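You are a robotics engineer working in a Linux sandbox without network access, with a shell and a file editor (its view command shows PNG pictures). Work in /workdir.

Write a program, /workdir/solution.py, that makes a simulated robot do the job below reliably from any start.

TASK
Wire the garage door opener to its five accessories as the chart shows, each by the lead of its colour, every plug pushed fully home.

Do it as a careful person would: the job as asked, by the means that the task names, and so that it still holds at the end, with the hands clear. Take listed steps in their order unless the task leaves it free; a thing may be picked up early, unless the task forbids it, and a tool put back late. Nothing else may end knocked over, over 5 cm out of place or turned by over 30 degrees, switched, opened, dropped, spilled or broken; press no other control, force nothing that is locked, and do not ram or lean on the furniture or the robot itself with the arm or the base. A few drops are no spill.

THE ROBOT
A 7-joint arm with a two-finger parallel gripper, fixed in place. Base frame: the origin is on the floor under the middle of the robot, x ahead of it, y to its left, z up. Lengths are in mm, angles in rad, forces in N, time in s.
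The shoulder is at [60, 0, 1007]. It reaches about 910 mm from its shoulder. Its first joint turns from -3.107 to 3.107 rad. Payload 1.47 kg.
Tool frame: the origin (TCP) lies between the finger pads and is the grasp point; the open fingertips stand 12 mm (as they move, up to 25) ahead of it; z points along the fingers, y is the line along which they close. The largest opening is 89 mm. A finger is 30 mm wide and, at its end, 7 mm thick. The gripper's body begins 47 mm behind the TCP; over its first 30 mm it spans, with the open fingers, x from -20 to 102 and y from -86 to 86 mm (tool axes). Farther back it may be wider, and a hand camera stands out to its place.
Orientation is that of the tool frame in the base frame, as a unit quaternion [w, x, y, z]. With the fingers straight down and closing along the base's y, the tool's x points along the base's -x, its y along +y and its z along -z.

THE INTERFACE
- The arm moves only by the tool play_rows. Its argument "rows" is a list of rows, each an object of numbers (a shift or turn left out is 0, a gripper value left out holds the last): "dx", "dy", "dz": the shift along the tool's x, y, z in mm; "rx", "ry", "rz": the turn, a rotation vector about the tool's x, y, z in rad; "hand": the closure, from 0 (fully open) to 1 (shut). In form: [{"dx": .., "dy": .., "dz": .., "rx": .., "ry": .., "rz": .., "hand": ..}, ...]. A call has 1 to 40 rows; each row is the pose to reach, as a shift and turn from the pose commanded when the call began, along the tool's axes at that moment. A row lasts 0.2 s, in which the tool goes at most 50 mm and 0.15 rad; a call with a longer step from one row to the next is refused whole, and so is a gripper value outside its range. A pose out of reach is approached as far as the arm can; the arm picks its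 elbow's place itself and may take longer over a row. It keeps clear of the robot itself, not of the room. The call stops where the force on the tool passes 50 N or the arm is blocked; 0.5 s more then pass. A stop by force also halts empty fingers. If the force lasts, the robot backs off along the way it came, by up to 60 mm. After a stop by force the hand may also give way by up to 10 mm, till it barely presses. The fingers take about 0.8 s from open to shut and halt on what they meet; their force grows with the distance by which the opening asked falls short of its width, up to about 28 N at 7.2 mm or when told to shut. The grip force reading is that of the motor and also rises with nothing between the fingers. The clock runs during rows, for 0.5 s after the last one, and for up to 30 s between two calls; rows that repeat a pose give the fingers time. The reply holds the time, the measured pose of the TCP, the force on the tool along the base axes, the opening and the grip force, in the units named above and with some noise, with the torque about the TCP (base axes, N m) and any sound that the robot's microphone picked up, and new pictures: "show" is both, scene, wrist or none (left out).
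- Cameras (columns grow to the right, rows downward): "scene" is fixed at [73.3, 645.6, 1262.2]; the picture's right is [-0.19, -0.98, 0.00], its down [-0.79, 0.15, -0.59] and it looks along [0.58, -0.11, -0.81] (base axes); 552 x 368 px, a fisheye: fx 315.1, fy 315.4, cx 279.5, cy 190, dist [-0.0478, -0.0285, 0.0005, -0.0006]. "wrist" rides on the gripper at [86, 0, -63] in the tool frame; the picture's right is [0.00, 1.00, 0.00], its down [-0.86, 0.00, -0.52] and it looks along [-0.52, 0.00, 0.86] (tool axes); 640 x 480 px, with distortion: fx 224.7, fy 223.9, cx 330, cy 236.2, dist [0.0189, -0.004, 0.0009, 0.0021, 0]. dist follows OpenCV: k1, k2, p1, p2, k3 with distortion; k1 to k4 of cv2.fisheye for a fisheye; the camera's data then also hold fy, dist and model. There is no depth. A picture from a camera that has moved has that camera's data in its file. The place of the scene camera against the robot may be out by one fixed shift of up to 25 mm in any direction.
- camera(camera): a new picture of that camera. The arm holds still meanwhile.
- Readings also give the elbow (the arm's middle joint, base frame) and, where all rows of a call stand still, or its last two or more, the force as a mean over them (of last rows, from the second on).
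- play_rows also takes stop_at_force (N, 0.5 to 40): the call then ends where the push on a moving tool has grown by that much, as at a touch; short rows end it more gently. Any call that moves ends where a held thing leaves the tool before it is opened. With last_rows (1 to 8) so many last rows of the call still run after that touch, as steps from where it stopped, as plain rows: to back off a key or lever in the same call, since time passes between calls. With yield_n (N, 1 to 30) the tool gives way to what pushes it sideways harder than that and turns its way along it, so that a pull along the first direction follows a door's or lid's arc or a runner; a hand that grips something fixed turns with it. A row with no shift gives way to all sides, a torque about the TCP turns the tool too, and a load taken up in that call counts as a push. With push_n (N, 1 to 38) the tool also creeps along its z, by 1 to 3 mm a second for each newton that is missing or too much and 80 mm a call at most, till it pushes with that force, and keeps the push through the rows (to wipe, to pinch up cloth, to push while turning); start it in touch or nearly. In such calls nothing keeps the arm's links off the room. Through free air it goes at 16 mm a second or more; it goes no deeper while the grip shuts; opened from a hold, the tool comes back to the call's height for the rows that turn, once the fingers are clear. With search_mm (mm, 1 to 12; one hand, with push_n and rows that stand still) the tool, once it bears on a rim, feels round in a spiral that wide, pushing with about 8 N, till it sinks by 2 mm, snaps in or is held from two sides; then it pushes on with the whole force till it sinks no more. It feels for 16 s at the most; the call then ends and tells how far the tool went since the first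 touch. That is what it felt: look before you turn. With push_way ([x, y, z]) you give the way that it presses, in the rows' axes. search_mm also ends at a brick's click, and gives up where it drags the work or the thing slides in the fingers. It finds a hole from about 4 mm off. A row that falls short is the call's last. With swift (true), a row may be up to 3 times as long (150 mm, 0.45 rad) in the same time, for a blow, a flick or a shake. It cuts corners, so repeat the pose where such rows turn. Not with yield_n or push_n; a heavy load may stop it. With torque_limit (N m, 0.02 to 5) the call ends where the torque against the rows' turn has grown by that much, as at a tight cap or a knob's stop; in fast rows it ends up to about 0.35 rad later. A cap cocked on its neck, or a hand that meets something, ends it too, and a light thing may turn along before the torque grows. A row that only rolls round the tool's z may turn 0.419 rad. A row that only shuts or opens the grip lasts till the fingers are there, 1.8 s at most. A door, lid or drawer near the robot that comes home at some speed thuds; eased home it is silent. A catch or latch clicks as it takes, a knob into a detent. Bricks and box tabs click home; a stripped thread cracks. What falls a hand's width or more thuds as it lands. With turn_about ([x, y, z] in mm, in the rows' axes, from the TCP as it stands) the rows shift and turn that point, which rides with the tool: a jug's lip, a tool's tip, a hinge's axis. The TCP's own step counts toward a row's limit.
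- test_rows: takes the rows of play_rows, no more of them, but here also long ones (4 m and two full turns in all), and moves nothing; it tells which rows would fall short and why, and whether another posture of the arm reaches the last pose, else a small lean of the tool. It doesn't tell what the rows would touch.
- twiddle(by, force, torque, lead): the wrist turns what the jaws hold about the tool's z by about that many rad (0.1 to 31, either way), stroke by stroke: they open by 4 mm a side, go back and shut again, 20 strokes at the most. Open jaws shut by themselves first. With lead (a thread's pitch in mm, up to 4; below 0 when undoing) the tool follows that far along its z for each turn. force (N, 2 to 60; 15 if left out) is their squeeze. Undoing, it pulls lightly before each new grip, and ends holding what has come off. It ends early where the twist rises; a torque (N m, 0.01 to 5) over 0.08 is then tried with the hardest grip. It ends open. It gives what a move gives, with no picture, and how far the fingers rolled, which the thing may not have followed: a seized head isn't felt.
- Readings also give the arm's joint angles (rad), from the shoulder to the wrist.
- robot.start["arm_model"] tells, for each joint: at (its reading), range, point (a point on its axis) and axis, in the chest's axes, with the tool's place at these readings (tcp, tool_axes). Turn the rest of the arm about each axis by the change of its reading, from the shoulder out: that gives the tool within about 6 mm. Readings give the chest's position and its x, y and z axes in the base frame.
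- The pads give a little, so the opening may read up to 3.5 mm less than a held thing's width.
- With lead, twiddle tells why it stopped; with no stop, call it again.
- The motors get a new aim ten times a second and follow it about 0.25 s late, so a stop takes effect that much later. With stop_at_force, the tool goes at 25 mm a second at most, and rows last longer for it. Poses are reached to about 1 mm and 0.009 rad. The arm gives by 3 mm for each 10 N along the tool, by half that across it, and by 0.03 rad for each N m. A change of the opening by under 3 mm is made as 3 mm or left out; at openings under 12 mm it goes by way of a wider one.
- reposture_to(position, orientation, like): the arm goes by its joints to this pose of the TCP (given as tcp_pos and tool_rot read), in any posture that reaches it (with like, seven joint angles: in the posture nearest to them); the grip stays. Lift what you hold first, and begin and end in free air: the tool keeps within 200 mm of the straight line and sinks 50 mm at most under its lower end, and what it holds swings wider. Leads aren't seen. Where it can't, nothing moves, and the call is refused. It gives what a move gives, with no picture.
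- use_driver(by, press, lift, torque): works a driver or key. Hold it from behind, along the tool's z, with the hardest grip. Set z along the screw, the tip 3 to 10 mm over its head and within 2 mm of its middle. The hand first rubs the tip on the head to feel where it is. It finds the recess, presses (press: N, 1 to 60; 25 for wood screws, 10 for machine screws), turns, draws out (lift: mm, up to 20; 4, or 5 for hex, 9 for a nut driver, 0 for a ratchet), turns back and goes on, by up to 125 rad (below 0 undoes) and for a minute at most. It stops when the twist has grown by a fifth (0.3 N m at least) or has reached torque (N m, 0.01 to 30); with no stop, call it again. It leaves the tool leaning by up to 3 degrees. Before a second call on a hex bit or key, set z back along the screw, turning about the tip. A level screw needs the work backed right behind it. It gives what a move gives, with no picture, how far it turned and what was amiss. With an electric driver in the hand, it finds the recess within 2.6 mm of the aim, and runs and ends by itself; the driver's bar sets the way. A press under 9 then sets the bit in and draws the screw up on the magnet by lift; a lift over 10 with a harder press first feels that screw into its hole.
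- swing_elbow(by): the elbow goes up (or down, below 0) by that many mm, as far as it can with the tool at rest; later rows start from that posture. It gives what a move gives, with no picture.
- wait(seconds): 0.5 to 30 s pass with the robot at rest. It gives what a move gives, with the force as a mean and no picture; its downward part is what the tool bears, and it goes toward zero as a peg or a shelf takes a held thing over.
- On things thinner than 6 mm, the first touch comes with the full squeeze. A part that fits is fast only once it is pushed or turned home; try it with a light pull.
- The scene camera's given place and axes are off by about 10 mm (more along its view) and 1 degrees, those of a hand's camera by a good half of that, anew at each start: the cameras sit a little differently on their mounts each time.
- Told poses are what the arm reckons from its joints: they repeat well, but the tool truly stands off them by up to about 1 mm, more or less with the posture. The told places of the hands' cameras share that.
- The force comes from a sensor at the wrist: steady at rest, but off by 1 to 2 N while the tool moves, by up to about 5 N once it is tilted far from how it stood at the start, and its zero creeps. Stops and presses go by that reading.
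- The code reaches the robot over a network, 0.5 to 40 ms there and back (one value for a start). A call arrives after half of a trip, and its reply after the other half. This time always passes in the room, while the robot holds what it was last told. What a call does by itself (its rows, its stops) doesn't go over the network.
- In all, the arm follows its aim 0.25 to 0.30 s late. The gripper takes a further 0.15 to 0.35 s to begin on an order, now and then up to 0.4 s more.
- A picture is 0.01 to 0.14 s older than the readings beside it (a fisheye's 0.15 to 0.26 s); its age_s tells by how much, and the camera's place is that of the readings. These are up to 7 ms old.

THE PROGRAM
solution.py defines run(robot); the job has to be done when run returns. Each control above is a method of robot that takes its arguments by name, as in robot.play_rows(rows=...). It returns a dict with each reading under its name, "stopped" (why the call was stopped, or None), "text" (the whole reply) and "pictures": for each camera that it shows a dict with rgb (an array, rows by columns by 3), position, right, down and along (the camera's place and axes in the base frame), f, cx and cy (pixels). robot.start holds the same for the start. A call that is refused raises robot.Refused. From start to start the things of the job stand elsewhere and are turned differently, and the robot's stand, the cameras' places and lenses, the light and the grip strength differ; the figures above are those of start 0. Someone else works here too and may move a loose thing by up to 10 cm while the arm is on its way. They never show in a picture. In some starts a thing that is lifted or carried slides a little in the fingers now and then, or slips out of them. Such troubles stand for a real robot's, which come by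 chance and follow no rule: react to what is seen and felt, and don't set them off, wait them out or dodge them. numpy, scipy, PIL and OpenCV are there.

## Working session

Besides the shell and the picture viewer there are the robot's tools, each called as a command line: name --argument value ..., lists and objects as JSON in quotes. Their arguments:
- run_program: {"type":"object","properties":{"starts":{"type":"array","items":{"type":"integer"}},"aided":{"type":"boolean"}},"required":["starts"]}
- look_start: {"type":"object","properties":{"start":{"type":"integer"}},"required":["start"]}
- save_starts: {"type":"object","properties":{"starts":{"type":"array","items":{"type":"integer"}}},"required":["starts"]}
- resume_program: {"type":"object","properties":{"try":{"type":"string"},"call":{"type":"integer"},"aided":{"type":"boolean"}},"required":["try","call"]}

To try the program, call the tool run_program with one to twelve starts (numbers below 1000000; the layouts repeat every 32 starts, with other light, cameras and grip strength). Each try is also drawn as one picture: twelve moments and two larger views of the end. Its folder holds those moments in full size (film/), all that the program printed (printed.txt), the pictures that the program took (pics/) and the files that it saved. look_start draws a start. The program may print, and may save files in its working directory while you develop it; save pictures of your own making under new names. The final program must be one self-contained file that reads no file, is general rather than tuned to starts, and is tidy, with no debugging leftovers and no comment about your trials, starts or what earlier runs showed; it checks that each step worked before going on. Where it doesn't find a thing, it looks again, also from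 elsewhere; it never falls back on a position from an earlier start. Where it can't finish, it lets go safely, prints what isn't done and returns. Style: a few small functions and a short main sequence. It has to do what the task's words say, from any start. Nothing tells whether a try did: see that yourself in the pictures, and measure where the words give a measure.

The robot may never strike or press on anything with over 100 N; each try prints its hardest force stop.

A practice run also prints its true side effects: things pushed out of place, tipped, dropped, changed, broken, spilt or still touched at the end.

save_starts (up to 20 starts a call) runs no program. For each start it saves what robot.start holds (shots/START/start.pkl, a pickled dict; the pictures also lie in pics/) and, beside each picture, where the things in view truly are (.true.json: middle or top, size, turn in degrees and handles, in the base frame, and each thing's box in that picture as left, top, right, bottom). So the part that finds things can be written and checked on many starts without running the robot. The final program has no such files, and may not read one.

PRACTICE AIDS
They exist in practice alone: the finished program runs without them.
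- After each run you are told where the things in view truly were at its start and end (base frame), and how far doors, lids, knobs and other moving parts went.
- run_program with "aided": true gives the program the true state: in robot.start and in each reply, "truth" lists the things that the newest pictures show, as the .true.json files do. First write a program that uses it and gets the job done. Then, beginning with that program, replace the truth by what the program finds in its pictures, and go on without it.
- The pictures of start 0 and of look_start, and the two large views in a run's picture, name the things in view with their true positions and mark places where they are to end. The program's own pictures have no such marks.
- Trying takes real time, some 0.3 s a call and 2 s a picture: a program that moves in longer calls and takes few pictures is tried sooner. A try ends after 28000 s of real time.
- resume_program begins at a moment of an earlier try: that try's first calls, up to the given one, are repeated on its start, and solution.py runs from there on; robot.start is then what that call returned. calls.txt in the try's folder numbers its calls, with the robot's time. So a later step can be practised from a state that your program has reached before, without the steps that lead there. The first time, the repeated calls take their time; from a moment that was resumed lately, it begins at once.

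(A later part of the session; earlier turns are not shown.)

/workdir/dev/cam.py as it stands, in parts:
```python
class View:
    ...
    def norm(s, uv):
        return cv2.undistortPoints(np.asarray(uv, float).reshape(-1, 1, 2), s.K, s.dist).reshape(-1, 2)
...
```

```bash
mkdir -p /workdir/src && cd /workdir && cat > src/10_head.py <<'E'
"""Wire the garage door opener to its five accessories, using the hand camera and the force sensor."""
import cv2
import numpy as np
from scipy.optimize import least_squares, minimize
from scipy.spatial.transform import Rotation

UP = np.array([0.0, 0.0, 1.0])

# The equipment, in mm. Sockets lie in one row; their places count leftward from port 3.
BENCH_HEIGHT = 740.0  # a first guess for the search; it is measured afterwards
SOCKET_HEIGHT = 50.0
SOCKETS = {  # name: place, width and height of the opening
    "port 1": (90, 4.5, 4.5), "port 2": (45, 13, 9), "port 3": (0, 13, 9),
    "port 4": (-45, 6.5, 6.5), "port 5": (-90, 4.5, 4.5),
    "beam sender": (300, 4.5, 4.5), "wall control": (200, 13, 9), "entry keypad": (-190, 13, 9),
    "backup battery": (-287, 6.5, 6.5), "beam receiver": (-378, 4.5, 4.5),
}
CHART = {
    "yellow": ("port 1", "beam sender"), "blue": ("port 2", "entry keypad"),
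    "white": ("port 3", "wall control"), "red": ("port 4", "backup battery"),
    "green": ("port 5", "beam receiver"),
}
TIP = {"yellow": 12.0, "blue": 11.0, "white": 11.0, "red": 8.0, "green": 12.0}
BODY, THICK, SLEEVE = 28.0, 15.0, 12.0  # a plug's body: length, width and height; its cable sleeve


def axes(yaw):
    """The level directions ahead and to the left for this heading."""
    return np.array([np.cos(yaw), np.sin(yaw), 0.0]), np.array([-np.sin(yaw), np.cos(yaw), 0.0])


def turn(vector):
    return Rotation.from_rotvec(vector).as_matrix()


def attitude(yaw, tilt=0.0, roll=0.0):
    """Fingers down and leaning ahead by tilt, camera behind them; roll is about the heading."""
    ahead, left = axes(yaw)
    return turn(ahead * roll) @ np.column_stack([-ahead, left, -UP]) @ turn([0, -tilt, 0])


def wrap(angle):
    return (angle + np.pi) % (2 * np.pi) - np.pi

E
cat > src/30_view.py <<'E'

class View:
    """A picture of the hand camera, with the pose it was taken from."""

    def __init__(self, reply, mount):
        data = reply["pictures"]["wrist"]
        self.rgb = data["rgb"].astype(np.float32)
        self.grey = np.log(self.rgb.mean(2) + 10)
        self.lens = data["f"], data["fy"], data["cx"], data["cy"], *data["dist"]
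        self.told = np.array(data["position"], float), np.column_stack([data["right"], data["down"], data["along"]])
        self.correct(mount)

    def correct(self, mount):
        """Apply the shift and turn by which the camera really sits off its told place."""
        position, rotation = self.told
        self.position, self.rotation = position + rotation @ mount[:3], rotation @ turn(mount[3:])

    def project(self, points):
        fx, fy, cx, cy, k1, k2, p1, p2, k3 = self.lens
        local = (points - self.position) @ self.rotation
        x, y = (local[..., i] / np.maximum(local[..., 2], 1e-3) for i in (0, 1))
        r2 = np.minimum(x * x + y * y, 5.0)
        gain = 1 + r2 * (k1 + r2 * (k2 + r2 * k3))
        return np.stack([cx + fx * (x * gain + 2 * p1 * x * y + p2 * (r2 + 2 * x * x)),
                         cy + fy * (y * gain + 2 * p2 * x * y + p1 * (r2 + 2 * y * y))], -1)

    def sample(self, image, points):
        """The image's values at a 2-D array of points in the room; 0 outside the picture."""
        pixels = self.project(points).astype(np.float32)
        return cv2.remap(image, pixels[..., 0], pixels[..., 1], cv2.INTER_LINEAR)


def grid(centre, down, across, height, width, step):
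    """Points on a plane around centre, as a 2-D array."""
    rows, columns = (np.arange(-round(size / step / 2), round(size / step / 2) + 1) * step for size in (height, width))
    return centre + rows[:, None, None] * down + columns[:, None] * across


def correlate(image, pattern, floor):
    """Normalised correlation that fades where the image has less contrast than floor."""
    pattern = np.float32((pattern - pattern.mean()) / pattern.std() / pattern.size)
    box = np.full_like(pattern, 1 / pattern.size)
    fit, mean, power = (cv2.matchTemplate(a, b, cv2.TM_CCORR)
                        for a, b in ((image, pattern), (image, box), (image ** 2, box)))
    return fit / np.sqrt(np.maximum(power - mean ** 2, 0) + floor ** 2)

E
cat > src/40_row.py <<'E'

def find_opener(view, step=2.5):
    """The best match for the opener's front (pale strip and number tags on a dark face): score, port 3, heading."""
    grey = cv2.GaussianBlur(view.grey, (0, 0), 0.8)
    heights = BENCH_HEIGHT + SOCKET_HEIGHT + np.array([-26, -9, 9, 21, 35, 46])
    places = np.arange(-117.5, 118, step)
    strip = abs(places) < 112.5
    tags = strip & (abs((places + 22.5) % 45 - 22.5) < 10)
    pattern = np.array([0 * strip, strip, strip, tags, tags, 0 * strip], float)
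    depths, sides = np.arange(350, 850, step), np.arange(-550, 550, step)
    best = (-1.0, None, None)
    for yaw in np.radians(np.arange(-45, 91, 2.5)):
        ahead, left = axes(yaw)
        points = depths[:, None, None, None] * ahead + heights[:, None, None] * UP + sides[:, None] * left
        score = correlate(view.sample(grey, points.reshape(-1, len(sides), 3)), pattern, 0.15)[::len(heights)]
        i, j = np.unravel_index(score.argmax(), score.shape)
        if score[i, j] > best[0]:
            port = depths[i] * ahead + sides[j + len(places) // 2] * left + (BENCH_HEIGHT + SOCKET_HEIGHT) * UP
            best = (score[i, j], port, yaw)
    return best


def find_hole(view, name, guess, yaw, reach, margin=4.5, step=0.25):
    """The middle of a socket's dark opening on the plane of the fronts, within reach of guess; or None."""
    _, width, height = SOCKETS[name]
    _, left = axes(yaw)
    shape = grid(np.zeros(2), np.array([1.0, 0]), np.array([0, 1.0]), height + 2 * margin, width + 2 * margin, step)
    inside = np.linalg.norm(shape / [height / 2, width / 2], ord=2 if width == height else np.inf, axis=-1) < 1
    pattern = -cv2.GaussianBlur(np.float32(inside), (0, 0), 0.6 / step)
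    points = grid(guess, UP, left, height + 2 * (margin + reach), width + 2 * (margin + reach), step)
    patch = np.exp(view.sample(view.grey, points))
    score = correlate(patch / np.percentile(patch, 70), pattern, 0.03)
    i, j = np.unravel_index(score.argmax(), score.shape)
    if score[i, j] < 0.75 or not (0 < i < score.shape[0] - 1 and 0 < j < score.shape[1] - 1):
        return None
    hole = patch[i:i + len(pattern), j:j + pattern.shape[1]]
    dark = np.clip((0.85 - hole / np.median(hole[~inside])) / 0.3, 0, 1) * cv2.dilate(np.uint8(inside), np.ones((11, 11)))
    if not dark.any():
        return None
    return np.average(points[i:i + len(pattern), j:j + pattern.shape[1]].reshape(-1, 3), 0, dark.ravel())


class Bench:
    """The row of sockets and the camera's true mount, fitted together to all sightings of the sockets."""

    def __init__(self, port, yaw):
        self.first = np.r_[np.zeros(6), port, yaw, [place for place, _, _ in SOCKETS.values()]]
        self.doubt = np.r_[[5.0] * 3, [0.01] * 3, [20.0] * 3, 0.1, [0.05] * 5, [3.0] * 5]
        self.sightings = []
        self.adopt(self.first)

    def adopt(self, values):
        self.values, self.mount, self.origin, self.yaw = values, values[:6], values[6:9], values[9]
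        self.ahead, self.left = axes(self.yaw)
        self.sockets = dict(zip(SOCKETS, self.origin + values[10:, None] * self.left))
        self.level = self.origin[2] - SOCKET_HEIGHT

    def point(self, back, place, height):
        """So far back from the fronts, left of port 3 and above the bench."""
        return self.origin - back * self.ahead + place * self.left + (height - SOCKET_HEIGHT) * UP

    def sight(self, view, reach):
        view.correct(self.mount)
        near = [name for name, socket in self.sockets.items() if np.linalg.norm(socket - view.position) < 380]
        holes = {name: find_hole(view, name, self.sockets[name], self.yaw, reach) for name in near}
        self.sightings += [(view, name, view.project(hole)) for name, hole in holes.items() if hole is not None]

    def misfit(self, values):
        self.adopt(values)
        for view in {view for view, _, _ in self.sightings}:
            view.correct(self.mount)
        errors = [view.project(self.sockets[name]) - pixel for view, name, pixel in self.sightings]
        return np.r_[np.ravel(errors) / 0.5, (values - self.first) / self.doubt]

    def fit(self):
        """Returns the typical error in pixels."""
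        result = least_squares(self.misfit, self.values, loss="soft_l1", x_scale=self.doubt)
        return np.median(abs(self.misfit(result.x)[:-len(self.first)])) * 0.5 if self.sightings else np.inf

E
cat > dev/lib.py <<'E'
import glob, pickle, time, sys, os
for f in sorted(glob.glob('/workdir/src/[0-8]*.py')): exec(compile(open(f).read(), f, 'exec'))
np.set_printoptions(precision=2, suppress=True, linewidth=220)
E
cat > dev/t.py <<'E'
exec(open('dev/lib.py').read())
L=pickle.load(open('runs/005_start0/log.pkl','rb'));L1=pickle.load(open('runs/004_start0/log.pkl','rb'))
sc,o,yaw=find_opener(View(L[0],np.zeros(6)))
B=Bench(o,yaw); V=[View(r,B.mount) for r in L[1:6]+[L1[7]]]
for v in V:
    n=len(B.sightings); B.sight(v,14); e=B.fit(); print([s[1] for s in B.sightings[n:]],e,B.mount[:3],B.mount[3:]*1000,B.origin,B.yaw*1000)
B.sightings=[]
for v in V: B.sight(v,3)
print(B.fit(),B.mount[:3],B.mount[3:]*1000,B.origin,B.yaw*1000,B.values[10:])
print(B.misfit(B.values)[:-20].reshape(-1,2).T*0.5)
E
python3 dev/t.py
```

```text
['port 2', 'port 3', 'port 4', 'port 5', 'wall control', 'entry keypad', 'backup battery'] 0.016170190239080284 [0.14 0.22 0.37] [-0.12 -4.47 -5.29] [587.9  245.34 791.42] 0.973285235919581
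['port 1', 'port 2', 'port 3', 'port 4', 'port 5', 'wall control'] 0.038637320679868026 [ 4.94 -1.25 -1.36] [ 7.47 -1.53 -9.36] [584.62 251.05 789.99] 8.349756044803721
['port 1', 'port 2', 'port 3', 'beam sender', 'wall control'] 0.025063137920980694 [ 6.49 -1.34 -1.68] [ 9.25 -6.06 -4.83] [584.41 251.34 789.65] 0.6213546276295467
['port 3', 'port 4', 'wall control'] 0.048448776481109235 [ 6.53 -1.44 -1.67] [ 9.01 -6.53 -4.57] [584.39 251.25 789.58] 0.3362251313556371
['port 1', 'port 2', 'port 3', 'port 4', 'beam sender', 'wall control'] 0.04572668673172586 [ 6.52 -1.11 -1.92] [ 9.23 -6.69 -4.39] [584.44 251.18 789.91] 0.1184005885545145
['port 4', 'port 5', 'entry keypad', 'backup battery', 'beam receiver'] 0.056851280035814966 [ 6.62 -1.09 -1.83] [ 9.3  -7.3  -4.14] [584.3  251.21 789.96] -0.21092459388826562
0.05649822209051081 [ 6.63 -1.09 -1.83] [ 9.31 -7.3  -4.14] [584.3  251.21 789.96] -0.20379624131983778 [  90.     45.      0.    -45.    -90.    300.37  200.04 -190.07 -287.15 -378.3 ]
[[ 0.1   0.07  0.11  0.15  0.1   0.09  0.02  0.04 -0.01 -0.06  0.04  0.04  0.12  0.01  0.06 -0.03  0.01 -0.04  0.03 -0.05 -0.09 -0.11 -0.1  -0.07  0.   -0.01 -0.21 -0.06 -0.1  -0.08 -0.01  0.01]
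 [-0.07 -0.08 -0.07 -0.05 -0.02 -0.05 -0.07  0.07  0.07  0.1   0.03  0.1  -0.02  0.03  0.02  0.04 -0.08 -0.11 -0.06  0.02  0.06  0.14  0.03  0.05 -0.    0.16 -0.03  0.06  0.   -0.06 -0.11 -0.1 ]]
```

```bash
cd /workdir && cat > src/20_arm.py <<'E'

class Kinematics:
    """The arm's model, used to pick postures from which a whole sequence of poses can be reached."""

    def __init__(self, start):
        model, chest = start["arm_model"], np.array(start["chest position"])
        self.zero, self.limits = np.array(model["at"]), np.array(model["range"])
        self.points, self.axes = np.array(model["point"]) + chest, np.array(model["axis"])
        self.tcp, self.tool = np.array(model["tcp"]) + chest, np.array(model["tool_axes"]).T

    def forward(self, joints):
        rotation, shift, directions, points = np.eye(3), np.zeros(3), [], []
        for axis, point, step in zip(self.axes, self.points, turn(self.axes * (joints - self.zero)[:, None])):
            directions.append(rotation @ axis)
            points.append(rotation @ point + shift)
            shift, rotation = shift + rotation @ (point - step @ point), rotation @ step
        tcp = rotation @ self.tcp + shift
        return tcp, rotation @ self.tool, np.c_[np.cross(directions, tcp - points) / 300, directions].T

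    def solve(self, position, rotation, joints):
        for _ in range(40):
            tcp, tool, jacobian = self.forward(joints)
            error = np.r_[(position - tcp) / 300, Rotation.from_matrix(rotation @ tool.T).as_rotvec()]
            if np.linalg.norm(error) < 0.003:
                return joints
            step = jacobian.T @ np.linalg.solve(jacobian @ jacobian.T + 1e-3 * np.eye(6), error)
            joints = joints + step * min(1, 0.3 / abs(step).max())
        return None

    def strain(self, joints, poses):
        """How awkward it is to go through the poses from these joints: 0 is ideal, 10 and more impossible."""
        course, here = [joints], self.forward(joints)[:2]
        for pose in poses:
            for between in interpolate(here, pose, 50, 0.2):
                course.append(self.solve(*between, course[-1]))
                if course[-1] is None:
                    return 100.0
            here = pose
        course = np.array(course)
        room = min((course - self.limits[:, 0]).min(), (self.limits[:, 1] - course).min(), course[:, 3].min() - 0.5)
        return 30 * max(0.3 - room, 0) + abs(course[:, 2]).max() + 10 * (room < 0)

    def posture(self, poses):
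        """The least strain for the poses, and the joints at the first pose that give it."""
        position, rotation = poses[0]
        bearing = np.arctan2(*(position - self.points[0])[1::-1])
        wrist = bearing - np.arctan2(-rotation[0, 1], rotation[1, 1]) - np.pi
        options = [(100.0, None)]
        for swing in (0, -0.4, 0.4, -0.8, 0.8, -1.2, 1.2):
            seed = [bearing + swing, 0.35 + 0.3 * swing ** 2, -swing, 2.0, 0.8 * swing, 0.6, wrist - 0.5 * swing]
            joints = self.solve(position, rotation, np.array(seed))
            if joints is not None:
                options.append((self.strain(wrap(joints), poses[1:]), wrap(joints)))
        return min(options, key=lambda option: option[0])


def interpolate(begin, end, step, angle):
    """Evenly spaced poses after begin, up to end."""
    shift, spin = end[0] - begin[0], Rotation.from_matrix(begin[1].T @ end[1]).as_rotvec()
    count = int(max(1, np.ceil(np.linalg.norm(shift) / step), np.ceil(np.linalg.norm(spin) / angle)))
    return [(begin[0] + shift * i / count, begin[1] @ turn(spin * i / count)) for i in range(1, count + 1)]


class Arm:
    """Moves in the base frame. Keeps the last reply, the measured pose and the commanded one (aim)."""

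    def __init__(self, robot):
        self.robot, self.kinematics = robot, Kinematics(robot.start)
        self.read(robot.start, resync=True)

    def read(self, reply, resync=False):
        self.reply, self.position = reply, np.array(reply["tcp_pos"], float)
        self.rotation = Rotation.from_quat(np.roll(reply["tool_rot"], -1)).as_matrix()
        self.force = np.array(reply.get("mean force", reply["contact_force"]), float)
        self.width, self.stopped = reply["gripper_width"], reply["stopped"] is not None
        if resync or self.stopped:
            self.aim = self.position, self.rotation

    def move(self, position=None, rotation=None, via=(), opening=None, step=45.0, rest=0, **options):
        """Go straight to a pose, by way of the poses in via; step is the distance per row, rest the rows at the end."""
        goal = self.aim[0] if position is None else position, self.aim[1] if rotation is None else rotation
        corners = [self.aim, *via, goal]
        poses = [pose for pair in zip(corners, corners[1:]) for pose in interpolate(*pair, step, 0.13)] + [goal] * rest
        hand = {} if opening is None else {"hand": float(1 - opening / 88.0)}
        while poses:
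            batch, poses, (origin, frame) = poses[:40], poses[40:], self.aim
            rows = [np.r_[frame.T @ (p - origin), Rotation.from_matrix(frame.T @ r).as_rotvec()] for p, r in batch]
            rows = [dict(zip(("dx", "dy", "dz", "rx", "ry", "rz"), row.tolist()), **hand) for row in rows]
            self.aim = batch[-1]
            self.read(self.robot.play_rows(rows=rows, **options))
            if self.stopped or np.linalg.norm(self.position - self.aim[0]) > 12:
                self.aim = self.position, self.rotation
                return False
        return True

    def settle(self, position, rotation):
        """Go to a pose in free air, and take out what error remains."""
        self.move(position, rotation, step=15, rest=1)
        for _ in range(2):
            error, twist = position - self.position, rotation @ self.rotation.T
            if np.linalg.norm(error) > 0.3 or Rotation.from_matrix(twist).magnitude() > 0.008:
                self.move(self.aim[0] + error, twist @ self.aim[1], rest=1)
                self.aim = self.aim if np.linalg.norm(error) < 1 else (position, rotation)

    def prepare(self, poses, clear):
        """Go to the first pose, in a posture that also reaches the others; clear is a height above all things."""
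        position, rotation = poses[0]
        above = np.r_[position[:2], max(position[2], clear)], rotation
        lifted = np.r_[self.aim[0][:2], max(self.aim[0][2], clear)], self.aim[1]
        strain, joints = self.kinematics.posture([above, *poses])
        if self.kinematics.strain(np.array(self.reply["joint angles"]), [lifted, above, *poses]) < min(strain + 0.5, 10):
            return self.move(position, rotation, via=[lifted, above])
        if joints is None:
            return False
        self.move(lifted[0] + 50 * UP)
        quaternion = np.roll(Rotation.from_matrix(rotation).as_quat(), 1)
        try:
            reply = self.robot.reposture_to(position=(above[0] + 50 * UP).tolist(), orientation=quaternion.tolist(),
                                            like=joints.tolist())
        except self.robot.Refused:
            return False
        self.read(reply, resync=True)
        return self.move(position, rotation)

    def look(self, mount):
        self.move(rest=0, show="wrist")
        return View(self.reply, mount)

E
cat > dev/devhead.py <<'E'

import pickle, time
np.set_printoptions(precision=2, suppress=True, linewidth=220)
class Rec:
    """Development wrapper: logs all replies."""
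    def __init__(s, robot):
        s.r = robot; s.start = robot.start; s.Refused = robot.Refused; s.log = [dict(robot.start)]; s.tag = ''; s.n = 0; s.truth = robot.start.get('truth')
    def __getattr__(s, name):
        def call(**kw):
            try: r = getattr(s.r, name)(**kw)
            except s.Refused as e:
                D('REFUSED', name, e); raise
            s.n += 1
            d = dict(r); d['tag'] = s.tag; d['call'] = s.n; d['name'] = name
            if d.get('pictures'): s.truth = d.get('truth')
            s.log.append(d)
            odd = {k: v for k, v in r.items() if k not in ('stopped', 'text', 't', 'tcp_pos', 'tool_rot', 'contact_force', 'mean force', 'ft_torque', 'gripper_width', 'gripper_force', 'joint angles', 'elbow', "joints allow a turn about the tool's z of", 'chest position', 'chest axes', 'truth', 'pictures') and not str(v).startswith('the force on the tool changed by')}
            if odd: D('  note', s.n, odd)
            return r
        return call
    def save(s):
        for d in s.log:
            for p in (d.get('pictures') or {}).values():
                p2 = dict(p); p2['png'] = cv2.imencode('.png', p2.pop('rgb'))[1]; d['pictures'] = dict(d['pictures']); d['pictures'][[k for k, v in d['pictures'].items() if v is p][0]] = p2
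        pickle.dump(s.log, open('log.pkl', 'wb')); open('dbg.txt', 'w').write('\n'.join(DBG))
DBG = []
def D(*a):
    DBG.append(' '.join(f'{x:.2f}' if isinstance(x, (float, np.floating)) else str(x) for x in a))
E
cat >> dev/lib.py <<'E'
def load(d):
    L = pickle.load(open(d if d.endswith('.pkl') else d + '/log.pkl', 'rb'))
    for r in L:
        for p in (r.get('pictures') or {}).values():
            if 'png' in p: p['rgb'] = cv2.imdecode(p['png'], 1)
    return L
def pics(L): return [r for r in L if (r.get('pictures') or {}).get('wrist')]
E
cat > src/45_survey.py <<'E'

def survey(arm):
    """Find the row of devices and calibrate the camera on its sockets."""
    view = View(arm.reply, np.zeros(6))
    for bearing in (0.6, 0.2, 1.1, -0.3, 0.8, 0.4):
        score, port, yaw = find_opener(view)
        bench = calibrate(arm, Bench(port, yaw)) if score > 0.68 else None
        if bench:
            return bench
        arm.prepare([(350 * axes(bearing)[0] + 1060 * UP, attitude(bearing - 0.3, 0.2))], clear=1060)
        view = arm.look(np.zeros(6))
    return None


def calibrate(arm, bench):
    """Look at the sockets from several sides; returns the fitted bench, or None if they don't fit."""
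    views = []
    for back, place, height, yaw, tilt in ((120, 0, 150, 0, 0.45), (100, 180, 130, 0.55, 0.4), (100, 230, 130, -0.2, 0.15),
                                           (90, 60, 120, -0.7, 0.5), (100, -230, 130, -0.45, 0.45)):
        arm.prepare([(bench.point(back, place, height), attitude(bench.yaw + yaw, tilt))], clear=bench.level + 150 if views else 1000)
        views.append(arm.look(bench.mount))
        bench.sight(views[-1], 16)
        if len(bench.sightings) < 3:
            return None
        bench.fit()
    bench.sightings = []
    for view in views:
        bench.sight(view, 3)
    return bench if bench.fit() < 0.4 and {name for _, name, _ in bench.sightings} == set(SOCKETS) else None

E
cat > dev/e3.py <<'E'
TILT = 0.26
def tplugs(rb, c):
    return [(np.array(t['centre']) + (t['size'][2] / 2 - TIP[c]) * axes(np.radians(t['yaw'] + 90))[0], np.radians(t['yaw'] + 90), t['tilt']) for t in rb.truth if t['name'] == c + ' plug']
def run(robot):
    rb = Rec(robot)
    try: main(rb)
    finally: rb.save()
def main(rb):
    arm = Arm(rb); rb.tag = 'survey'
    B = survey(arm); D('bench', B.mount[:3], B.mount[3:] * 1000, B.origin, np.degrees(B.yaw), B.values[15:], B.fit(), len(B.sightings))
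    rb.log[0]['bench'] = B.values
    clear = B.level + 150
    for c in ('yellow', 'white', 'blue', 'red', 'green'):
        free = sorted(CHART[c], key=lambda n: -SOCKETS[n][0]); mid = np.mean([SOCKETS[n][0] for n in free])
        while free:
            rb.tag = 'over ' + c
            arm.prepare([(B.point(130, mid, 240), attitude(B.yaw - 0.2, 0))], clear); arm.look(B.mount)
            P = sorted([p for p in tplugs(rb, c) if p[0][2] < 775], key=lambda p: -p[0] @ B.left)
            if len(P) != len(free): D('mismatch', c, P); break
            (front, yaw, tl), name = min(zip(P, free), key=lambda z: np.linalg.norm(z[0][0] - B.sockets[z[1]])); free.remove(name)
            d = axes(yaw)[0]
            best = None
            for tilt, roll in ((0.26, 0), (0.26, 0.3), (0.35, 0), (0.35, 0.3)):
                if roll and c in ('blue', 'white'): continue
                R = attitude(yaw, tilt); g = np.r_[front[:2] - 29 * d[:2], B.level + 29]
                off = R.T @ (np.r_[front[:2], B.level + 7.5] - g); R2 = attitude(B.yaw, tilt, roll)
                poses = [(g + 90 * UP + 50 * d, attitude(yaw, 0)), (g + 40 * UP, R), (g, R), (g + 50 * UP, R), (B.sockets[name] - 50 * B.ahead - R2 @ off, R2), (B.sockets[name] + 6 * B.ahead - R2 @ off, R2)]
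                s = arm.kinematics.posture(poses)[0] + 3 * (tilt - 0.26) * 5 + 2 * roll
                if best is None or s < best[0]: best = s, tilt, roll, poses, R, R2, g
            s, tilt, roll, poses, R, R2, g = best
            back = (B.origin - poses[0][0]) @ B.ahead
            if back < 70: poses[0] = poses[0][0] - (70 - back) * B.ahead, poses[0][1]
            D('==', c, name, 'plug', (B.origin - front) @ B.ahead, (front - B.origin) @ B.left, np.degrees(wrap(yaw - B.yaw)), tl, 'strain', s, tilt, roll, 'call', rb.n)
            rb.tag = 'close ' + c
            ok = arm.prepare(poses, clear); arm.look(B.mount)
            rb.tag = 'hover ' + c
            arm.move(*poses[1], opening=32); arm.look(B.mount)
            arm.move(g + 6 * UP, step=20)
            arm.move(g - 5 * UP, step=1.5, stop_at_force=3); zt = arm.position[2]
            arm.move(arm.position + 1.0 * UP, rest=0); rb.tag = 'grip ' + c
            arm.move(opening=0, rest=1, show='wrist')
            f2 = min(tplugs(rb, c), key=lambda p: np.linalg.norm(p[0] - front))
            off = arm.rotation.T @ (np.r_[f2[0][:2], zt - 28.0 * 0 - (25 * np.cos(tilt) + 15 * np.sin(tilt)) + 7.5] - arm.position); off[1] = 0
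            D('  touch', zt, 'width', arm.width, arm.reply['gripper_force'], 'off', off, 'q', arm.reply['joint angles'])
            S = B.sockets[name].copy()
            arm.move(S - 42 * B.ahead - R2 @ off, R2, via=[(arm.position + 55 * UP, R), (S - 55 * B.ahead + 10 * UP - R2 @ off, R2)], step=25)
            rb.tag = 'standoff ' + c + ' ' + name
            v = arm.look(B.mount); h = find_hole(v, name, S, B.yaw, 4)
            F = lambda: np.array([B.ahead, B.left, UP]) @ arm.force
            rel = lambda: np.array([B.ahead, B.left, UP]) @ (arm.position + arm.rotation @ off - S)
            D('  hole', None if h is None else np.array([B.left, UP]) @ (h - S), 'F', F(), 'q', arm.reply['joint angles'])
            if h is not None: S = h
            arm.settle(S - (TIP[c] + 3) * B.ahead - R2 @ off, R2); F0 = F(); D('  pre', rel(), F0)
            p0 = arm.aim[0]; prof = []
            for k in range(1, 18):
                arm.move(p0 + (1 + 1.5 * k) * B.ahead, rest=2)
                prof.append(f'{rel()[0]:.1f}:{F0[0] - F()[0]:.0f}')
                if F0[0] - F()[0] > 32 or arm.stopped: break
            rb.tag = 'pushed ' + c + ' ' + name
            arm.look(B.mount)
            tp = lambda: (lambda p: (np.array([B.ahead, B.left, UP]) @ (p[0] - B.sockets[name]), round(np.degrees(wrap(p[1] - B.yaw))), p[2]))(min(tplugs(rb, c), key=lambda p: np.linalg.norm(p[0] - S)))
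            D('  prof', ' '.join(prof), 'rel', rel(), 'F', F(), 'true', tp())
            arm.move(arm.aim[0] - (F0[0] - F()[0]) * 0.14 * B.ahead, rest=2); D('  relax', rel(), F())
            arm.move(opening=28, rest=1)
            rb.tag = 'after ' + c + ' ' + name
            arm.move(arm.aim[0] - 60 * R2[:, 2], step=20); arm.look(B.mount); D('  after', tp())
    rb.tag = 'final'
    for u in (-250, 0, 250):
        arm.prepare([(B.point(80, u, 190), attitude(B.yaw - 0.2, 0))], clear); arm.move(opening=88); arm.look(B.mount)
E
cat > dev/mk.sh <<'E'
#!/bin/bash
cd /workdir && cat src/[0-8]*.py dev/devhead.py $1 > solution.py && python3 -m py_compile solution.py && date
E
chmod +x dev/mk.sh; dev/mk.sh dev/e3.py
```

```text
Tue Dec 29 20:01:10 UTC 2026
```

run_program --starts '[3,10]' --aided true

```text
start 3: the program ran to its end; ended at 465 s after 357 calls; force stops 12, the hardest at 82 N; side effects: none; picture: runs/006_start3/film.png
truly, at the start (base frame, mm): yellow lead middle [483.0, 534.0, 743.0]; yellow plug middle [556.0, 455.0, 747.0], turned -123.0 degrees; yellow plug middle [584.0, 498.0, 747.0], turned -123.0 degrees; blue lead middle [480.0, 158.0, 745.0]; blue plug middle [562.0, 228.0, 747.0], turned -62.0 degrees; blue plug middle [585.0, 181.0, 747.0], turned -63.0 degrees; white lead middle [457.0, 289.0, 743.0]; white plug middle [563.0, 302.0, 747.0], turned -69.0 degrees; white plug middle [545.0, 350.0, 747.0], turned -69.0 degrees; red lead middle [471.0, 90.0, 743.0]; red plug middle [569.0, 51.0, 747.0], turned -126.0 degrees; red plug middle [538.0, 9.0, 747.0], turned -126.0 degrees; green lead middle [453.0, -150.0, 743.0]; green plug middle [558.0, -130.0, 747.0], turned -93.0 degrees; green plug middle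 [556.0, -182.0, 747.0], turned -93.0 degrees
truly, at the end (base frame, mm): yellow lead middle [571.0, 353.0, 810.0]; yellow plug middle [622.0, 290.0, 790.0], turned -91.0 degrees; yellow plug middle [622.0, 500.0, 790.0], turned -90.0 degrees; blue lead middle [468.0, 150.0, 761.0]; blue plug middle [616.0, 243.0, 790.0], turned -85.0 degrees; blue plug middle [470.0, 32.0, 747.0], turned -112.0 degrees; white lead middle [499.0, 370.0, 761.0]; white plug middle [569.0, 269.0, 749.0], turned -116.0 degrees; white plug middle [622.0, 400.0, 790.0], turned -90.0 degrees; red lead middle [469.0, 6.0, 743.0]; red plug middle [570.0, 46.0, 747.0], turned -88.0 degrees; red plug middle [575.0, -28.0, 747.0], turned -92.0 degrees; green lead middle [545.0, -34.0, 768.0]; green plug middle [622.0, 110.0, 790.0], turned -90.0 degrees; green plug middle [622.0, -178.0, 790.0], turned -90.0 degrees; wiring chart middle [952.0, 530.0, 873.0], turned -76.0 degrees

start 10: the program ran to its end; ended at 425 s after 338 calls; force stops 0; side effects: none; picture: runs/006_start10/film.png
truly, at the start (base frame, mm): yellow lead middle [-7.0, 543.0, 743.0]; yellow plug middle [80.0, 606.0, 747.0], turned -40.0 degrees; yellow plug middle [40.0, 639.0, 747.0], turned -40.0 degrees; blue lead middle [237.0, 350.0, 744.0]; blue plug middle [226.0, 457.0, 747.0], turned -8.0 degrees; blue plug middle [277.0, 450.0, 747.0], turned -8.0 degrees; white lead middle [116.0, 409.0, 743.0]; white plug middle [165.0, 504.0, 747.0], turned -13.0 degrees; white plug middle [115.0, 516.0, 747.0], turned -13.0 degrees; red lead middle [248.0, 284.0, 743.0]; red plug middle [304.0, 373.0, 747.0], turned -46.0 degrees; red plug middle [339.0, 336.0, 747.0], turned -46.0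 degrees; green lead middle [381.0, 151.0, 743.0]; green plug middle [464.0, 220.0, 747.0], turned -64.0 degrees; green plug middle [486.0, 173.0, 747.0], turned -64.0 degrees
truly, at the end (base frame, mm): yellow lead middle [131.0, 555.0, 772.0]; yellow plug middle [270.0, 539.0, 790.0], turned -45.0 degrees; yellow plug middle [121.0, 687.0, 790.0], turned -45.0 degrees; blue lead middle [345.0, 378.0, 786.0]; blue plug middle [283.0, 475.0, 750.0], turned 118.0 degrees; blue plug middle [315.0, 446.0, 757.0], turned 116.0 degrees; white lead middle [85.0, 511.0, 743.0]; white plug middle [176.0, 514.0, 747.0], turned -60.0 degrees; white plug middle [177.0, 604.0, 747.0], turned -52.0 degrees; red lead middle [419.0, 347.0, 835.0]; red plug middle [363.0, 441.0, 791.0], turned -45.0 degrees; red plug middle [534.0, 271.0, 790.0], turned -49.0 degrees; green lead middle [444.0, 255.0, 771.0]; green plug middle [397.0, 412.0, 790.0], turned -45.0 degrees; green plug middle [601.0, 208.0, 790.0], turned -46.0 degrees
```

```bash
cd /workdir; ls runs; cut -c1-260 runs/006_start3/dbg.txt | grep -v "^  note.*force on the tool changed" | head -120
```

```text
002_start1
004_start0
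005_start0
006_start10
006_start3
bench [ 0.65 -2.58 -7.75] [-3.43 -0.25 -0.5 ] [632.49 198.95 789.29] -0.12 [ 299.94  199.74 -189.69 -286.35 -376.96] 0.07 23
== yellow beam sender plug 37.33 291.35 -32.88 90 strain 100.00 0.26 0 call 16
  touch 767.40 width 14.70 27.80 off [-24.55   0.    28.59] q [0.892, 1.161, -0.08, 0.834, -0.201, 1.121, -1.625]
  hole [-0.47 -0.25] F [ 0.06 -0.02  0.1 ] q [0.801, 0.869, 0.051, 1.269, -0.311, 0.848, -2.121]
  pre [-15.03  -0.21   0.28] [ 0.  -0.1  0.1]
  note 44 {'heard': 'snap'}
  prof -12.2:-0 -11.1:-0 -9.1:1 -8.1:2 -7.5:3 -6.7:5 -4.9:4 -3.9:5 -3.1:8 -2.6:10 -2.1:13 -1.8:14 -1.2:16 1.4:15 2.8:15 2.8:19 2.8:21 rel [ 2.85  0.87 -0.03] F [-21.3   -7.81   6.99] true (array([2.9 , 1.11, 0.71]), 0, 90)
  relax [ 2.89  0.88 -0.07] [-14.56  -4.48   5.4 ]
  after (array([2.9 , 1.11, 0.71]), 0, 90)
== yellow port 1 plug 64.35 250.77 -12.88 90 strain 0.13 0.26 0 call 53
  touch 767.50 width 15.30 27.40 off [-21.47   0.    28.03] q [0.822, 0.812, -0.01, 1.484, -0.321, 0.74, -1.874]
  hole [-0.25  0.03] F [0.19 0.04 0.02] q [0.487, 0.449, 0.061, 1.995, -0.335, 0.497, -2.32]
  pre [-15.43  -0.73   0.36] [ 0.1  0.1 -0.1]
  note 80 {'heard': 'snap'}
  prof -13.2:-0 -12.0:-0 -10.1:-0 -8.9:1 -7.6:1 -6.7:3 -6.1:3 -4.1:3 -2.9:5 -2.4:6 -1.7:8 -0.8:10 0.0:11 1.8:11 3.2:11 3.2:14 3.2:19 rel [ 3.24  0.61 -0.4 ] F [-18.96  -2.71   6.88] true (array([3.33, 1.06, 0.71]), 0, 90)
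  relax [ 3.23  0.51 -0.39] [-11.19  -0.26   3.69]
  after (array([3.33, 1.06, 0.71]), 0, 90)
== white wall control plug 74.27 156.10 21.12 90 strain 0.40 0.26 0 call 90
  touch 767.60 width 14.70 27.90 off [-23.49   0.    28.07] q [0.255, 0.585, 0.384, 1.983, -0.653, 0.429, -2.386]
  hole [ 0.2  -0.18] F [0.36 0.   0.04] q [0.428, 0.663, 0.34, 1.669, -0.588, 0.712, -2.035]
  pre [-13.87  -0.22   0.44] [ 0.4 -0.2  0.1]
  note 120 {'heard': 'snap'}
  prof -11.6:0 -10.3:0 -8.4:0 -7.3:1 -7.2:3 -5.9:5 -5.7:6 -3.4:6 -2.9:8 -2.8:10 -2.3:11 -1.8:13 -1.9:18 -0.5:17 2.8:18 3.4:17 3.4:20 rel [3.39 0.82 0.56] F [-19.47  -7.12   7.95] true (array([3.61, 1.31, 0.71]), 0, 90)
  relax [3.39 0.77 0.46] [-13.73  -4.18   5.03]
  after (array([3.61, 1.31, 0.71]), 0, 90)
== white port 3 plug 53.51 101.93 -11.88 90 strain 0.13 0.26 0 call 131
  touch 767.40 width 15.30 27.60 off [-24.44   0.    28.62] q [0.684, 0.55, -0.096, 1.963, -0.297, 0.475, -2.065]
  hole None F [ 5.19 43.42 -5.33] q [0.419, 0.339, 0.026, 2.173, -0.23, 0.37, -2.546]
  note 142 {'stops so far': '1, the hardest at 57 N', 'stopped in row 3': 'the force on the tool passed its limit at 57 N (the readings are from after the stop); the commanded pose is now the measured one'}
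  note 143 {'stops so far': '1, the hardest at 57 N'}
  note 144 {'stops so far': '2, the hardest at 57 N', 'stopped in row 2': 'the force on the tool passed its limit at 56 N (the readings are from after the stop); the commanded pose is now the measured one'}
  pre [-21.96  37.32   3.55] [ 0.58 12.3  -1.  ]
  note 145 {'stops so far': '2, the hardest at 57 N'}
  note 146 {'stops so far': '2, the hardest at 57 N'}
  note 147 {'stops so far': '3, the hardest at 58 N', 'stopped in row 2': 'the force on the tool passed its limit at 58 N (the readings are from after the stop); the commanded pose is now the measured one'}
  note 148 {'stops so far': '3, the hardest at 58 N'}
  prof -19.8:-0 -16.1:2 -16.3:-1 rel [-17.19  39.34   4.14] F [ 0.97 11.92 -0.87] true (array([-24.12,  39.27,  -0.29]), 5, 170)
  note 149 {'stops so far': '3, the hardest at 58 N'}
  relax [-17.29  39.34   4.14] [ 1.05 11.79 -0.96]
  note 150 {'stops so far': '3, the hardest at 58 N'}
  note 151 {'stops so far': '3, the hardest at 58 N'}
  note 152 {'stops so far': '3, the hardest at 58 N'}
  after (array([-50.58,  63.59, -40.29]), -26, 95)
  note 153 {'stops so far': '3, the hardest at 58 N'}
  note 154 {'stops so far': '3, the hardest at 58 N'}
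== blue port 2 plug 47.58 13.95 16.12 90 strain 0.82 0.26 0 call 154
  note 155 {'stops so far': '3, the hardest at 58 N'}
  note 156 {'stops so far': '3, the hardest at 58 N'}
  note 157 {'stops so far': '3, the hardest at 58 N'}
  note 158 {'stops so far': '3, the hardest at 58 N'}
  note 159 {'stops so far': '3, the hardest at 58 N'}
  note 160 {'stops so far': '3, the hardest at 58 N'}
  note 161 {'stops so far': '3, the hardest at 58 N'}
  note 162 {'stops so far': '3, the hardest at 58 N'}
  note 163 {'stops so far': '3, the hardest at 58 N'}
  note 164 {'stops so far': '3, the hardest at 58 N'}
  touch 771.10 width 15.30 27.90 off [-22.41   0.    28.54] q [-0.342, 0.564, 0.707, 2.147, -0.934, 0.431, -2.344]
  note 165 {'stops so far': '3, the hardest at 58 N'}
  note 166 {'stops so far': '3, the hardest at 58 N'}
  hole [-0.06  0.02] F [ 0.27 -0.33  0.39] q [-0.222, 0.51, 0.724, 2.058, -0.826, 0.59, -2.07]
  note 167 {'stops so far': '3, the hardest at 58 N'}
  note 168 {'stops so far': '3, the hardest at 58 N'}
  note 169 {'stops so far': '3, the hardest at 58 N'}
  pre [-14.1   -0.38   0.32] [ 0.4 -0.2  0.3]
  note 170 {'stops so far': '3, the hardest at 58 N'}
  note 171 {'stops so far': '3, the hardest at 58 N'}
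  note 172 {'stops so far': '3, the hardest at 58 N'}
  note 173 {'stops so far': '3, the hardest at 58 N'}
  note 174 {'stops so far': '3, the hardest at 58 N'}
  note 175 {'stops so far': '3, the hardest at 58 N'}
  note 176 {'stops so far': '3, the hardest at 58 N'}
  note 177 {'stops so far': '3, the hardest at 58 N'}
  note 178 {'stops so far': '3, the hardest at 58 N'}
  note 179 {'stops so far': '3, the hardest at 58 N'}
  note 180 {'stops so far': '3, the hardest at 58 N'}
  note 181 {'stops so far': '3, the hardest at 58 N'}
  note 182 {'stops so far': '3, the hardest at 58 N'}
  note 183 {'stops so far': '3, the hardest at 58 N'}
  note 184 {'stops so far': '3, the hardest at 58 N'}
  note 185 {'stops so far': '3, the hardest at 58 N'}
  note 186 {'stops so far': '3, the hardest at 58 N'}
  note 187 {'stops so far': '3, the hardest at 58 N'}
  prof -11.8:0 -10.5:0 -8.6:1 -8.6:3 -8.5:7 -8.5:10 -8.5:12 -8.4:17 -8.3:20 -8.3:23 -8.2:26 -0.5:18 -0.4:15 -0.4:19 0.2:22 0.4:24 0.4:27 rel [0.51 0.75 0.89] F [-26.17  -6.27  12.57] true (array([-2.08,  1.04, -0.29]), 0, 93)
  note 188 {'stops so far': '3, the hardest at 58 N'}
  relax [0.5  0.65 0.8 ] [-18.93  -4.55   9.87]
  note 189 {'stops so far': '3, the hardest at 58 N'}
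  note 190 {'stops so far': '3, the hardest at 58 N'}
  note 191 {'stops so far': '3, the hardest at 58 N'}
  after (array([-2.08,  1.04, -0.29]), 0, 92)
  note 192 {'stops so far': '3, the hardest at 58 N'}
  note 193 {'stops so far': '3, the hardest at 58 N'}
  note 194 {'stops so far': '3, the hardest at 58 N'}
  note 195 {'stops so far': '3, the hardest at 58 N'}
== blue entry keypad plug 30.98 -15.25 3.12 90 strain 0.81 0.26 0 call 195
  note 196 {'stops so far': '3, the hardest at 58 N'}
  note 197 {'stops so far': '3, the hardest at 58 N'}
  note 198 {'stops so far': '3, the hardest at 58 N'}
  note 199 {'stops so far': '3, the hardest at 58 N'}
  note 200 {'stops so far': '3, the hardest at 58 N'}
  note 201 {'stops so far': '3, the hardest at 58 N'}
  note 202 {'stops so far': '3, the hardest at 58 N'}
  note 203 {'stops so far': '3, the hardest at 58 N'}
  note 204 {'stops so far': '3, the hardest at 58 N'}
  note 205 {'stops so far': '3, the hardest at 58 N'}
  touch 767.40 width 15.30 27.90 off [-22.41   0.    28.41] q [-0.279, 0.555, 0.614, 2.112, -0.906, 0.449, -2.162]
  note 206 {'stops so far': '3, the hardest at 58 N'}
  note 207 {'stops so far': '3, the hardest at 58 N'}
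  hole [-0.16 -0.04] F [0.38 0.17 0.07] q [-0.785, 0.333, 0.761, 2.325, -0.616, 0.365, -2.667]
  note 208 {'stops so far': '3, the hardest at 58 N'}
  note 209 {'stops so far': '3, the hardest at 58 N'}
  note 210 {'stops so far': '3, the hardest at 58 N'}
  pre [-14.68   0.01   0.34] [ 0.2 -0.1  0.1]
  note 211 {'stops so far': '3, the hardest at 58 N'}
  note 212 {'stops so far': '3, the hardest at 58 N'}
  note 213 {'stops so far': '3, the hardest at 58 N'}
  note 214 {'stops so far': '3, the hardest at 58 N'}
  note 215 {'stops so far': '3, the hardest at 58 N'}
  note 216 {'stops so far': '3, the hardest at 58 N'}
  note 217 {'stops so far': '3, the hardest at 58 N'}
  note 218 {'stops so far': '3, the hardest at 58 N'}
```

```bash
cd /workdir && sed -i "s/'chest position', 'chest axes', 'truth', 'pictures') and/'chest position', 'chest axes', 'truth', 'pictures', 'stops so far') and/" dev/devhead.py; f(){ grep -v "'stops so far': '[^']*'}$" $1 | sed -e "s/'stops so far': '[^']*', //" -e 's/ q \[.*//' -e 's/(the readings.*//' | grep -v "^  relax\|^  pre " | cut -c1-230; }; f runs/006_start3/dbg.txt | sed -n '/== blue entry/,$p'; echo; f runs/006_start10/dbg.txt
cat > dev/sheet.py <<'E'
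exec(open('/workdir/dev/lib.py').read())
# usage: sheet.py run sel [scale] [cols];  sel: call range a-b, list, or tag prefix
P=pics(load(sys.argv[1])); sel=sys.argv[2]; sc=float(sys.argv[3]) if len(sys.argv)>3 else 0.75; cols=int(sys.argv[4]) if len(sys.argv)>4 else 4
if sel[0].isdigit():
    if '-' in sel: a,b=map(int,sel.split('-')); P=[r for r in P if a<=r.get('call',0)<=b]
    else: S=set(map(int,sel.split(','))); P=[r for r in P if r.get('call',0) in S]
else: P=[r for r in P if any(r.get('tag','').startswith(s) for s in sel.split(','))]
ims=[]
for r in P:
    im=cv2.resize(r['pictures']['wrist']['rgb'][::-1,::-1,::-1],None,fx=sc,fy=sc,interpolation=cv2.INTER_AREA)
    im=np.ascontiguousarray((255*(im/255.)**0.8).astype(np.uint8))
    cv2.putText(im,f"{r.get('call',0)} {r.get('tag','')}",(3,14),0,0.5,(255,0,255),1); ims.append(im)
while len(ims)%cols: ims.append(ims[0]*0)
cv2.imwrite('/workdir/view/a.png',np.vstack([np.hstack(ims[i:i+cols]) for i in range(0,len(ims),cols)]))
E
python3 dev/sheet.py runs/006_start3 over,final 0.6 5
```

```text
== blue entry keypad plug 30.98 -15.25 3.12 90 strain 0.81 0.26 0 call 195
  touch 767.40 width 15.30 27.90 off [-22.41   0.    28.41]
  hole [-0.16 -0.04] F [0.38 0.17 0.07]
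  prof -12.0:-0 -10.5:-0 -9.5:-0 -8.0:0 -7.2:2 -6.1:3 -4.3:4 -3.7:5 -3.7:8 -3.1:10 -2.7:14 -2.4:16 -1.7:19 -1.0:21 -1.0:23 1.4:24 2.2:23 rel [ 2.67  0.15 -0.84] F [-22.35  -0.83   8.82] true (array([ 2.39,  0.74, -0.29]), 0, 92)
  after (array([ 3.39,  0.74, -0.29]), 0, 92)
== red backup battery plug 81.14 -199.52 -35.88 90 strain 1.28 0.26 0 call 236
  touch 767.40 width 14.70 27.40 off [-23.43   0.    28.6 ]
  note 247 {'stopped in row 9': 'the force on the tool passed its limit at 59 N 
  hole [-0.26  0.05] F [ 2.95 14.56 -1.63]
  note 249 {'stopped in row 7': 'the force on the tool passed its limit at 57 N 
  note 250 {'stopped in row 3': 'the force on the tool passed its limit at 58 N 
  note 251 {'stopped in row 3': 'the force on the tool passed its limit at 58 N 
  note 253 {'stopped in row 3': 'the force on the tool passed its limit at 58 N 
  prof -11.6:-0 -13.5:-0 rel [-12.28  61.23  -0.34] F [ 1.02 18.59 -1.56] true (array([-41.04,  58.76, -42.29]), -2, 90)
  after (array([-41.04,  58.76, -42.29]), -2, 90)
  note 259 {'stopped in row 2': 'the force on the tool passed its limit at 65 N 
  note 261 {'stopped in row 3': 'the force on the tool passed its limit at 78 N 
mismatch red [(array([585.99,  46.56, 747.  ]), np.float64(0.03490658503988659), 90), (array([590.99, -28.56, 747.  ]), np.float64(-0.03490658503988659), 90)]
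  note 263 {'stopped in row 2': 'the force on the tool passed its limit at 82 N 
== green beam receiver plug 61.74 -381.81 -2.88 90 strain 0.44 0.26 0 call 266
  touch 767.60 width 15.30 27.80 off [-22.85   0.    28.06]
  hole [-1.01  0.23] F [ 0.16 -0.08  0.17]
  prof -11.8:0 -10.5:0 -9.1:0 -7.9:0 -6.2:1 -5.3:2 -4.2:3 -3.1:3 -1.7:4 -0.7:6 -0.2:7 0.5:9 1.6:9 3.3:9 4.6:10 4.6:14 4.6:16 rel [4.63 0.43 0.01] F [-15.74   4.68   6.07] true (array([4.27, 0.02, 0.71]), 0, 90)
  after (array([4.27, 0.02, 0.71]), 0, 90)
== green port 5 plug 59.84 -329.80 -2.88 90 strain 1.20 0.26 0 call 307
  touch 767.60 width 14.70 27.60 off [-23.22   0.    28.59]
  hole [-0.3   0.47] F [0.25 0.08 0.37]
  prof -12.2:0 -10.6:-0 -9.3:0 -7.8:1 -7.3:1 -6.3:3 -5.2:6 -4.1:6 -2.5:5 -2.1:8 -1.7:10 -0.9:13 -0.5:16 0.1:17 0.5:20 3.4:16 4.3:17 rel [ 4.28  0.6  -0.29] F [-16.64   1.87   6.55] true (array([3.69, 1.05, 0.71]), 0, 89)
  after (array([3.69, 1.05, 0.71]), 0, 90)

bench [3.44 1.92 7.6 ] [ -1.35   3.63 -11.84] [341.35 482.22 789.61] 45.01 [ 299.98  199.92 -189.98 -286.94 -378.02] 0.05 24
== yellow beam sender plug 88.24 325.18 4.99 90 strain 0.14 0.26 0 call 18
  touch 767.90 width 15.20 27.80 off [-22.46   0.    27.9 ]
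  hole [-0.17 -0.07] F [ 0.29 -0.18 -0.09]
  note 45 {'heard': 'snap'}
  prof -12.9:0 -11.6:0 -9.7:0 -8.5:0 -7.3:1 -7.2:2 -5.6:4 -4.4:4 -3.2:4 -2.4:6 -1.9:8 -1.4:10 -1.2:11 -0.2:14 1.9:12 3.6:12 4.0:13 rel [4.04 0.75 0.47] F [-12.55  -3.43   5.43] true (array([3.02, 0.63, 0.39]), 0, 90)
  after (array([3.02, 0.63, 0.39]), 0, 90)
== yellow port 1 plug 83.32 273.80 5.99 90 strain 0.20 0.26 0 call 53
  touch 768.10 width 14.80 28.00 off [-23.2    0.    28.29]
  hole [-0.12 -0.03] F [0.49 0.18 0.07]
  note 81 {'heard': 'snap'}
  prof -13.0:0 -10.8:-0 -9.8:-0 -8.3:1 -7.8:2 -6.7:3 -4.9:3 -4.0:3 -2.6:5 -2.2:6 -1.8:8 -1.0:10 0.5:10 1.2:10 3.1:10 3.3:13 3.3:16 rel [3.3  0.6  0.29] F [-15.65  -0.12   6.25] true (array([3.71, 0.61, 0.39]), 0, 90)
  after (array([3.71, 0.61, 0.39]), 0, 90)
== white wall control plug 123.85 191.64 31.99 90 strain 0.87 0.26 0 call 90
  touch 772.00 width 15.20 27.60 off [-23.27   0.    28.5 ]
  hole [-0.15 -0.  ] F [-0.07  0.03  0.22]
  prof -12.6:-0 -10.2:0 -9.3:0 -9.2:4 -9.4:5 -9.4:8 -9.4:11 -9.3:14 -9.3:16 -9.2:18 -9.2:22 -9.1:23 -1.1:32 rel [-0.61  1.67 -4.15] F [-31.    -6.18   2.91] true (array([-9.92,  0.99, -6.61]), 0, 86)
  after (array([-15.69,   0.64, -42.61]), -7, 90)
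mismatch white [(array([188.43, 612.93, 747.  ]), np.float64(0.6632251157578453), 90), (array([188.56, 521.25, 747.  ]), np.float64(0.5235987755982988), 90)]
== blue port 2 plug 87.81 72.47 36.99 90 strain 3.09 0.26 0 call 129
REFUSED reposture_to it found no way there; nothing moved
  touch 767.70 width 14.80 28.10 off [-22.59   0.    28.29]
  hole [-0.16 -0.11] F [0.38 0.01 0.06]
  note 142 {'out of reach, approached as far as the arm can': 'row 1 (row 1: joint 1 at its end (1 is at the shoulder); short by 4.0 mm and 0.017 rad)'}
  note 154 {'out of reach, approached as far as the arm can': 'row 1 (row 1: joint 1 at its end (1 is at the shoulder); short by 14.0 mm and 0.0 rad)'}
  note 155 {'out of reach, approached as far as the arm can': 'row 1 (row 1: joint 1 at its end (1 is at the shoulder); short by 15.0 mm and 0.0 rad)'}
  note 156 {'out of reach, approached as far as the arm can': 'row 1 (row 1: joint 1 at its end (1 is at the shoulder); short by 17.0 mm and 0.0 rad)'}
  prof -11.0:0 -10.1:0 -9.7:2 -9.7:7 -9.7:8 -9.7:11 -9.7:15 -9.6:16 -9.6:19 -9.6:24 -9.6:25 -9.6:28 -9.5:30 -9.4:32 rel [-9.42 -4.25  0.4 ] F [-31.95   2.51   3.66] true (array([-9.24, -4.85,  0.39]), -1, 89)
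  after (array([-13.51, -13.49, -38.61]), 4, 76)
mismatch blue [(array([278.77, 464.39, 747.  ]), np.float64(1.4486232791552935), 90), (array([309.51, 494.94, 751.  ]), np.float64(0.8552113334772214), 76)]
== red port 4 plug 87.65 -51.09 -1.01 90 strain 1.08 0.26 0 call 169
  touch 769.90 width 14.80 28.20 off [-22.91   0.    28.51]
  hole [ 0.08 -0.07] F [ 0.1   0.42 -0.19]
  note 197 {'heard': 'snap'}
  prof -9.0:0 -6.8:0 -6.1:0 -5.1:3 -5.1:5 -5.1:10 -5.1:14 -5.1:18 -5.1:21 -5.0:24 -4.8:26 -4.5:27 10.0:24 10.0:28 10.1:32 10.1:37 rel [10.11  0.83 -1.82] F [-36.33  -4.55  15.52] true (array([ 3.57,  0.55, -0.61]), 0, 92)
  after (array([ 2.86,  1.25, -0.61]), 0, 93)
== red backup battery plug 88.40 -103.54 -4.01 90 strain 1.60 0.26 0 call 209
  touch 767.80 width 15.20 27.80 off [-23.52   0.    28.17]
  hole [0.11 0.04] F [ 0.4   0.6  -0.19]
  note 237 {'heard': 'snap'}
  prof -8.1:-0 -6.8:-0 -5.1:1 -4.9:3 -4.2:5 -3.3:7 -3.1:9 -2.4:11 -1.9:14 -1.3:16 -0.8:19 -0.3:21 3.3:18 3.5:19 3.6:22 3.7:26 3.7:28 rel [ 3.74  0.35 -0.39] F [-27.75   7.2   11.97] true (array([3.54, 0.66, 0.39]), 0, 90)
  after (array([3.54, 0.66, 0.39]), 0, 90)
== green beam receiver plug 103.17 -325.48 -19.01 90 strain 1.36 0.26 0 call 248
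  touch 767.80 width 15.20 27.70 off [-21.44   0.    28.19]
  hole [ 0.02 -0.24] F [ 0.59  0.25 -0.14]
  note 280 {'heard': 'snap'}
  prof -12.5:-0 -11.5:-0 -9.5:2 -7.4:1 -7.3:2 -6.8:3 -6.1:6 -3.8:6 -3.1:6 -2.7:8 -2.3:11 -1.8:13 -1.7:14 -0.8:17 -0.3:19 -0.3:21 3.8:18 rel [3.82 0.41 0.12] F [-18.35   7.94   8.57] true (array([3.65, 0.76, 0.39]), 1, 89)
  after (array([3.65, 0.76, 0.39]), 1, 90)
== green port 5 plug 81.60 -266.93 34.99 90 strain 0.81 0.26 0.30 call 287
  touch 767.90 width 14.80 28.10 off [-22.94   0.    28.19]
  hole None F [-0.2   0.06  0.25]
  note 317 {'heard': 'snap'}
  prof -12.4:-0 -10.7:0 -9.8:0 -8.9:3 -9.0:5 -9.0:9 -8.9:12 -9.0:17 -8.9:19 -8.9:22 -0.1:9 -0.1:9 0.3:11 1.2:13 2.9:12 4.1:12 4.6:15 rel [ 4.6   0.88 -0.43] F [-15.73  -0.33   6.97] true (array([3.69, 1.  , 0.39]), 0, 90)
  after (array([3.69, 1.  , 0.39]), 0, 90)
```

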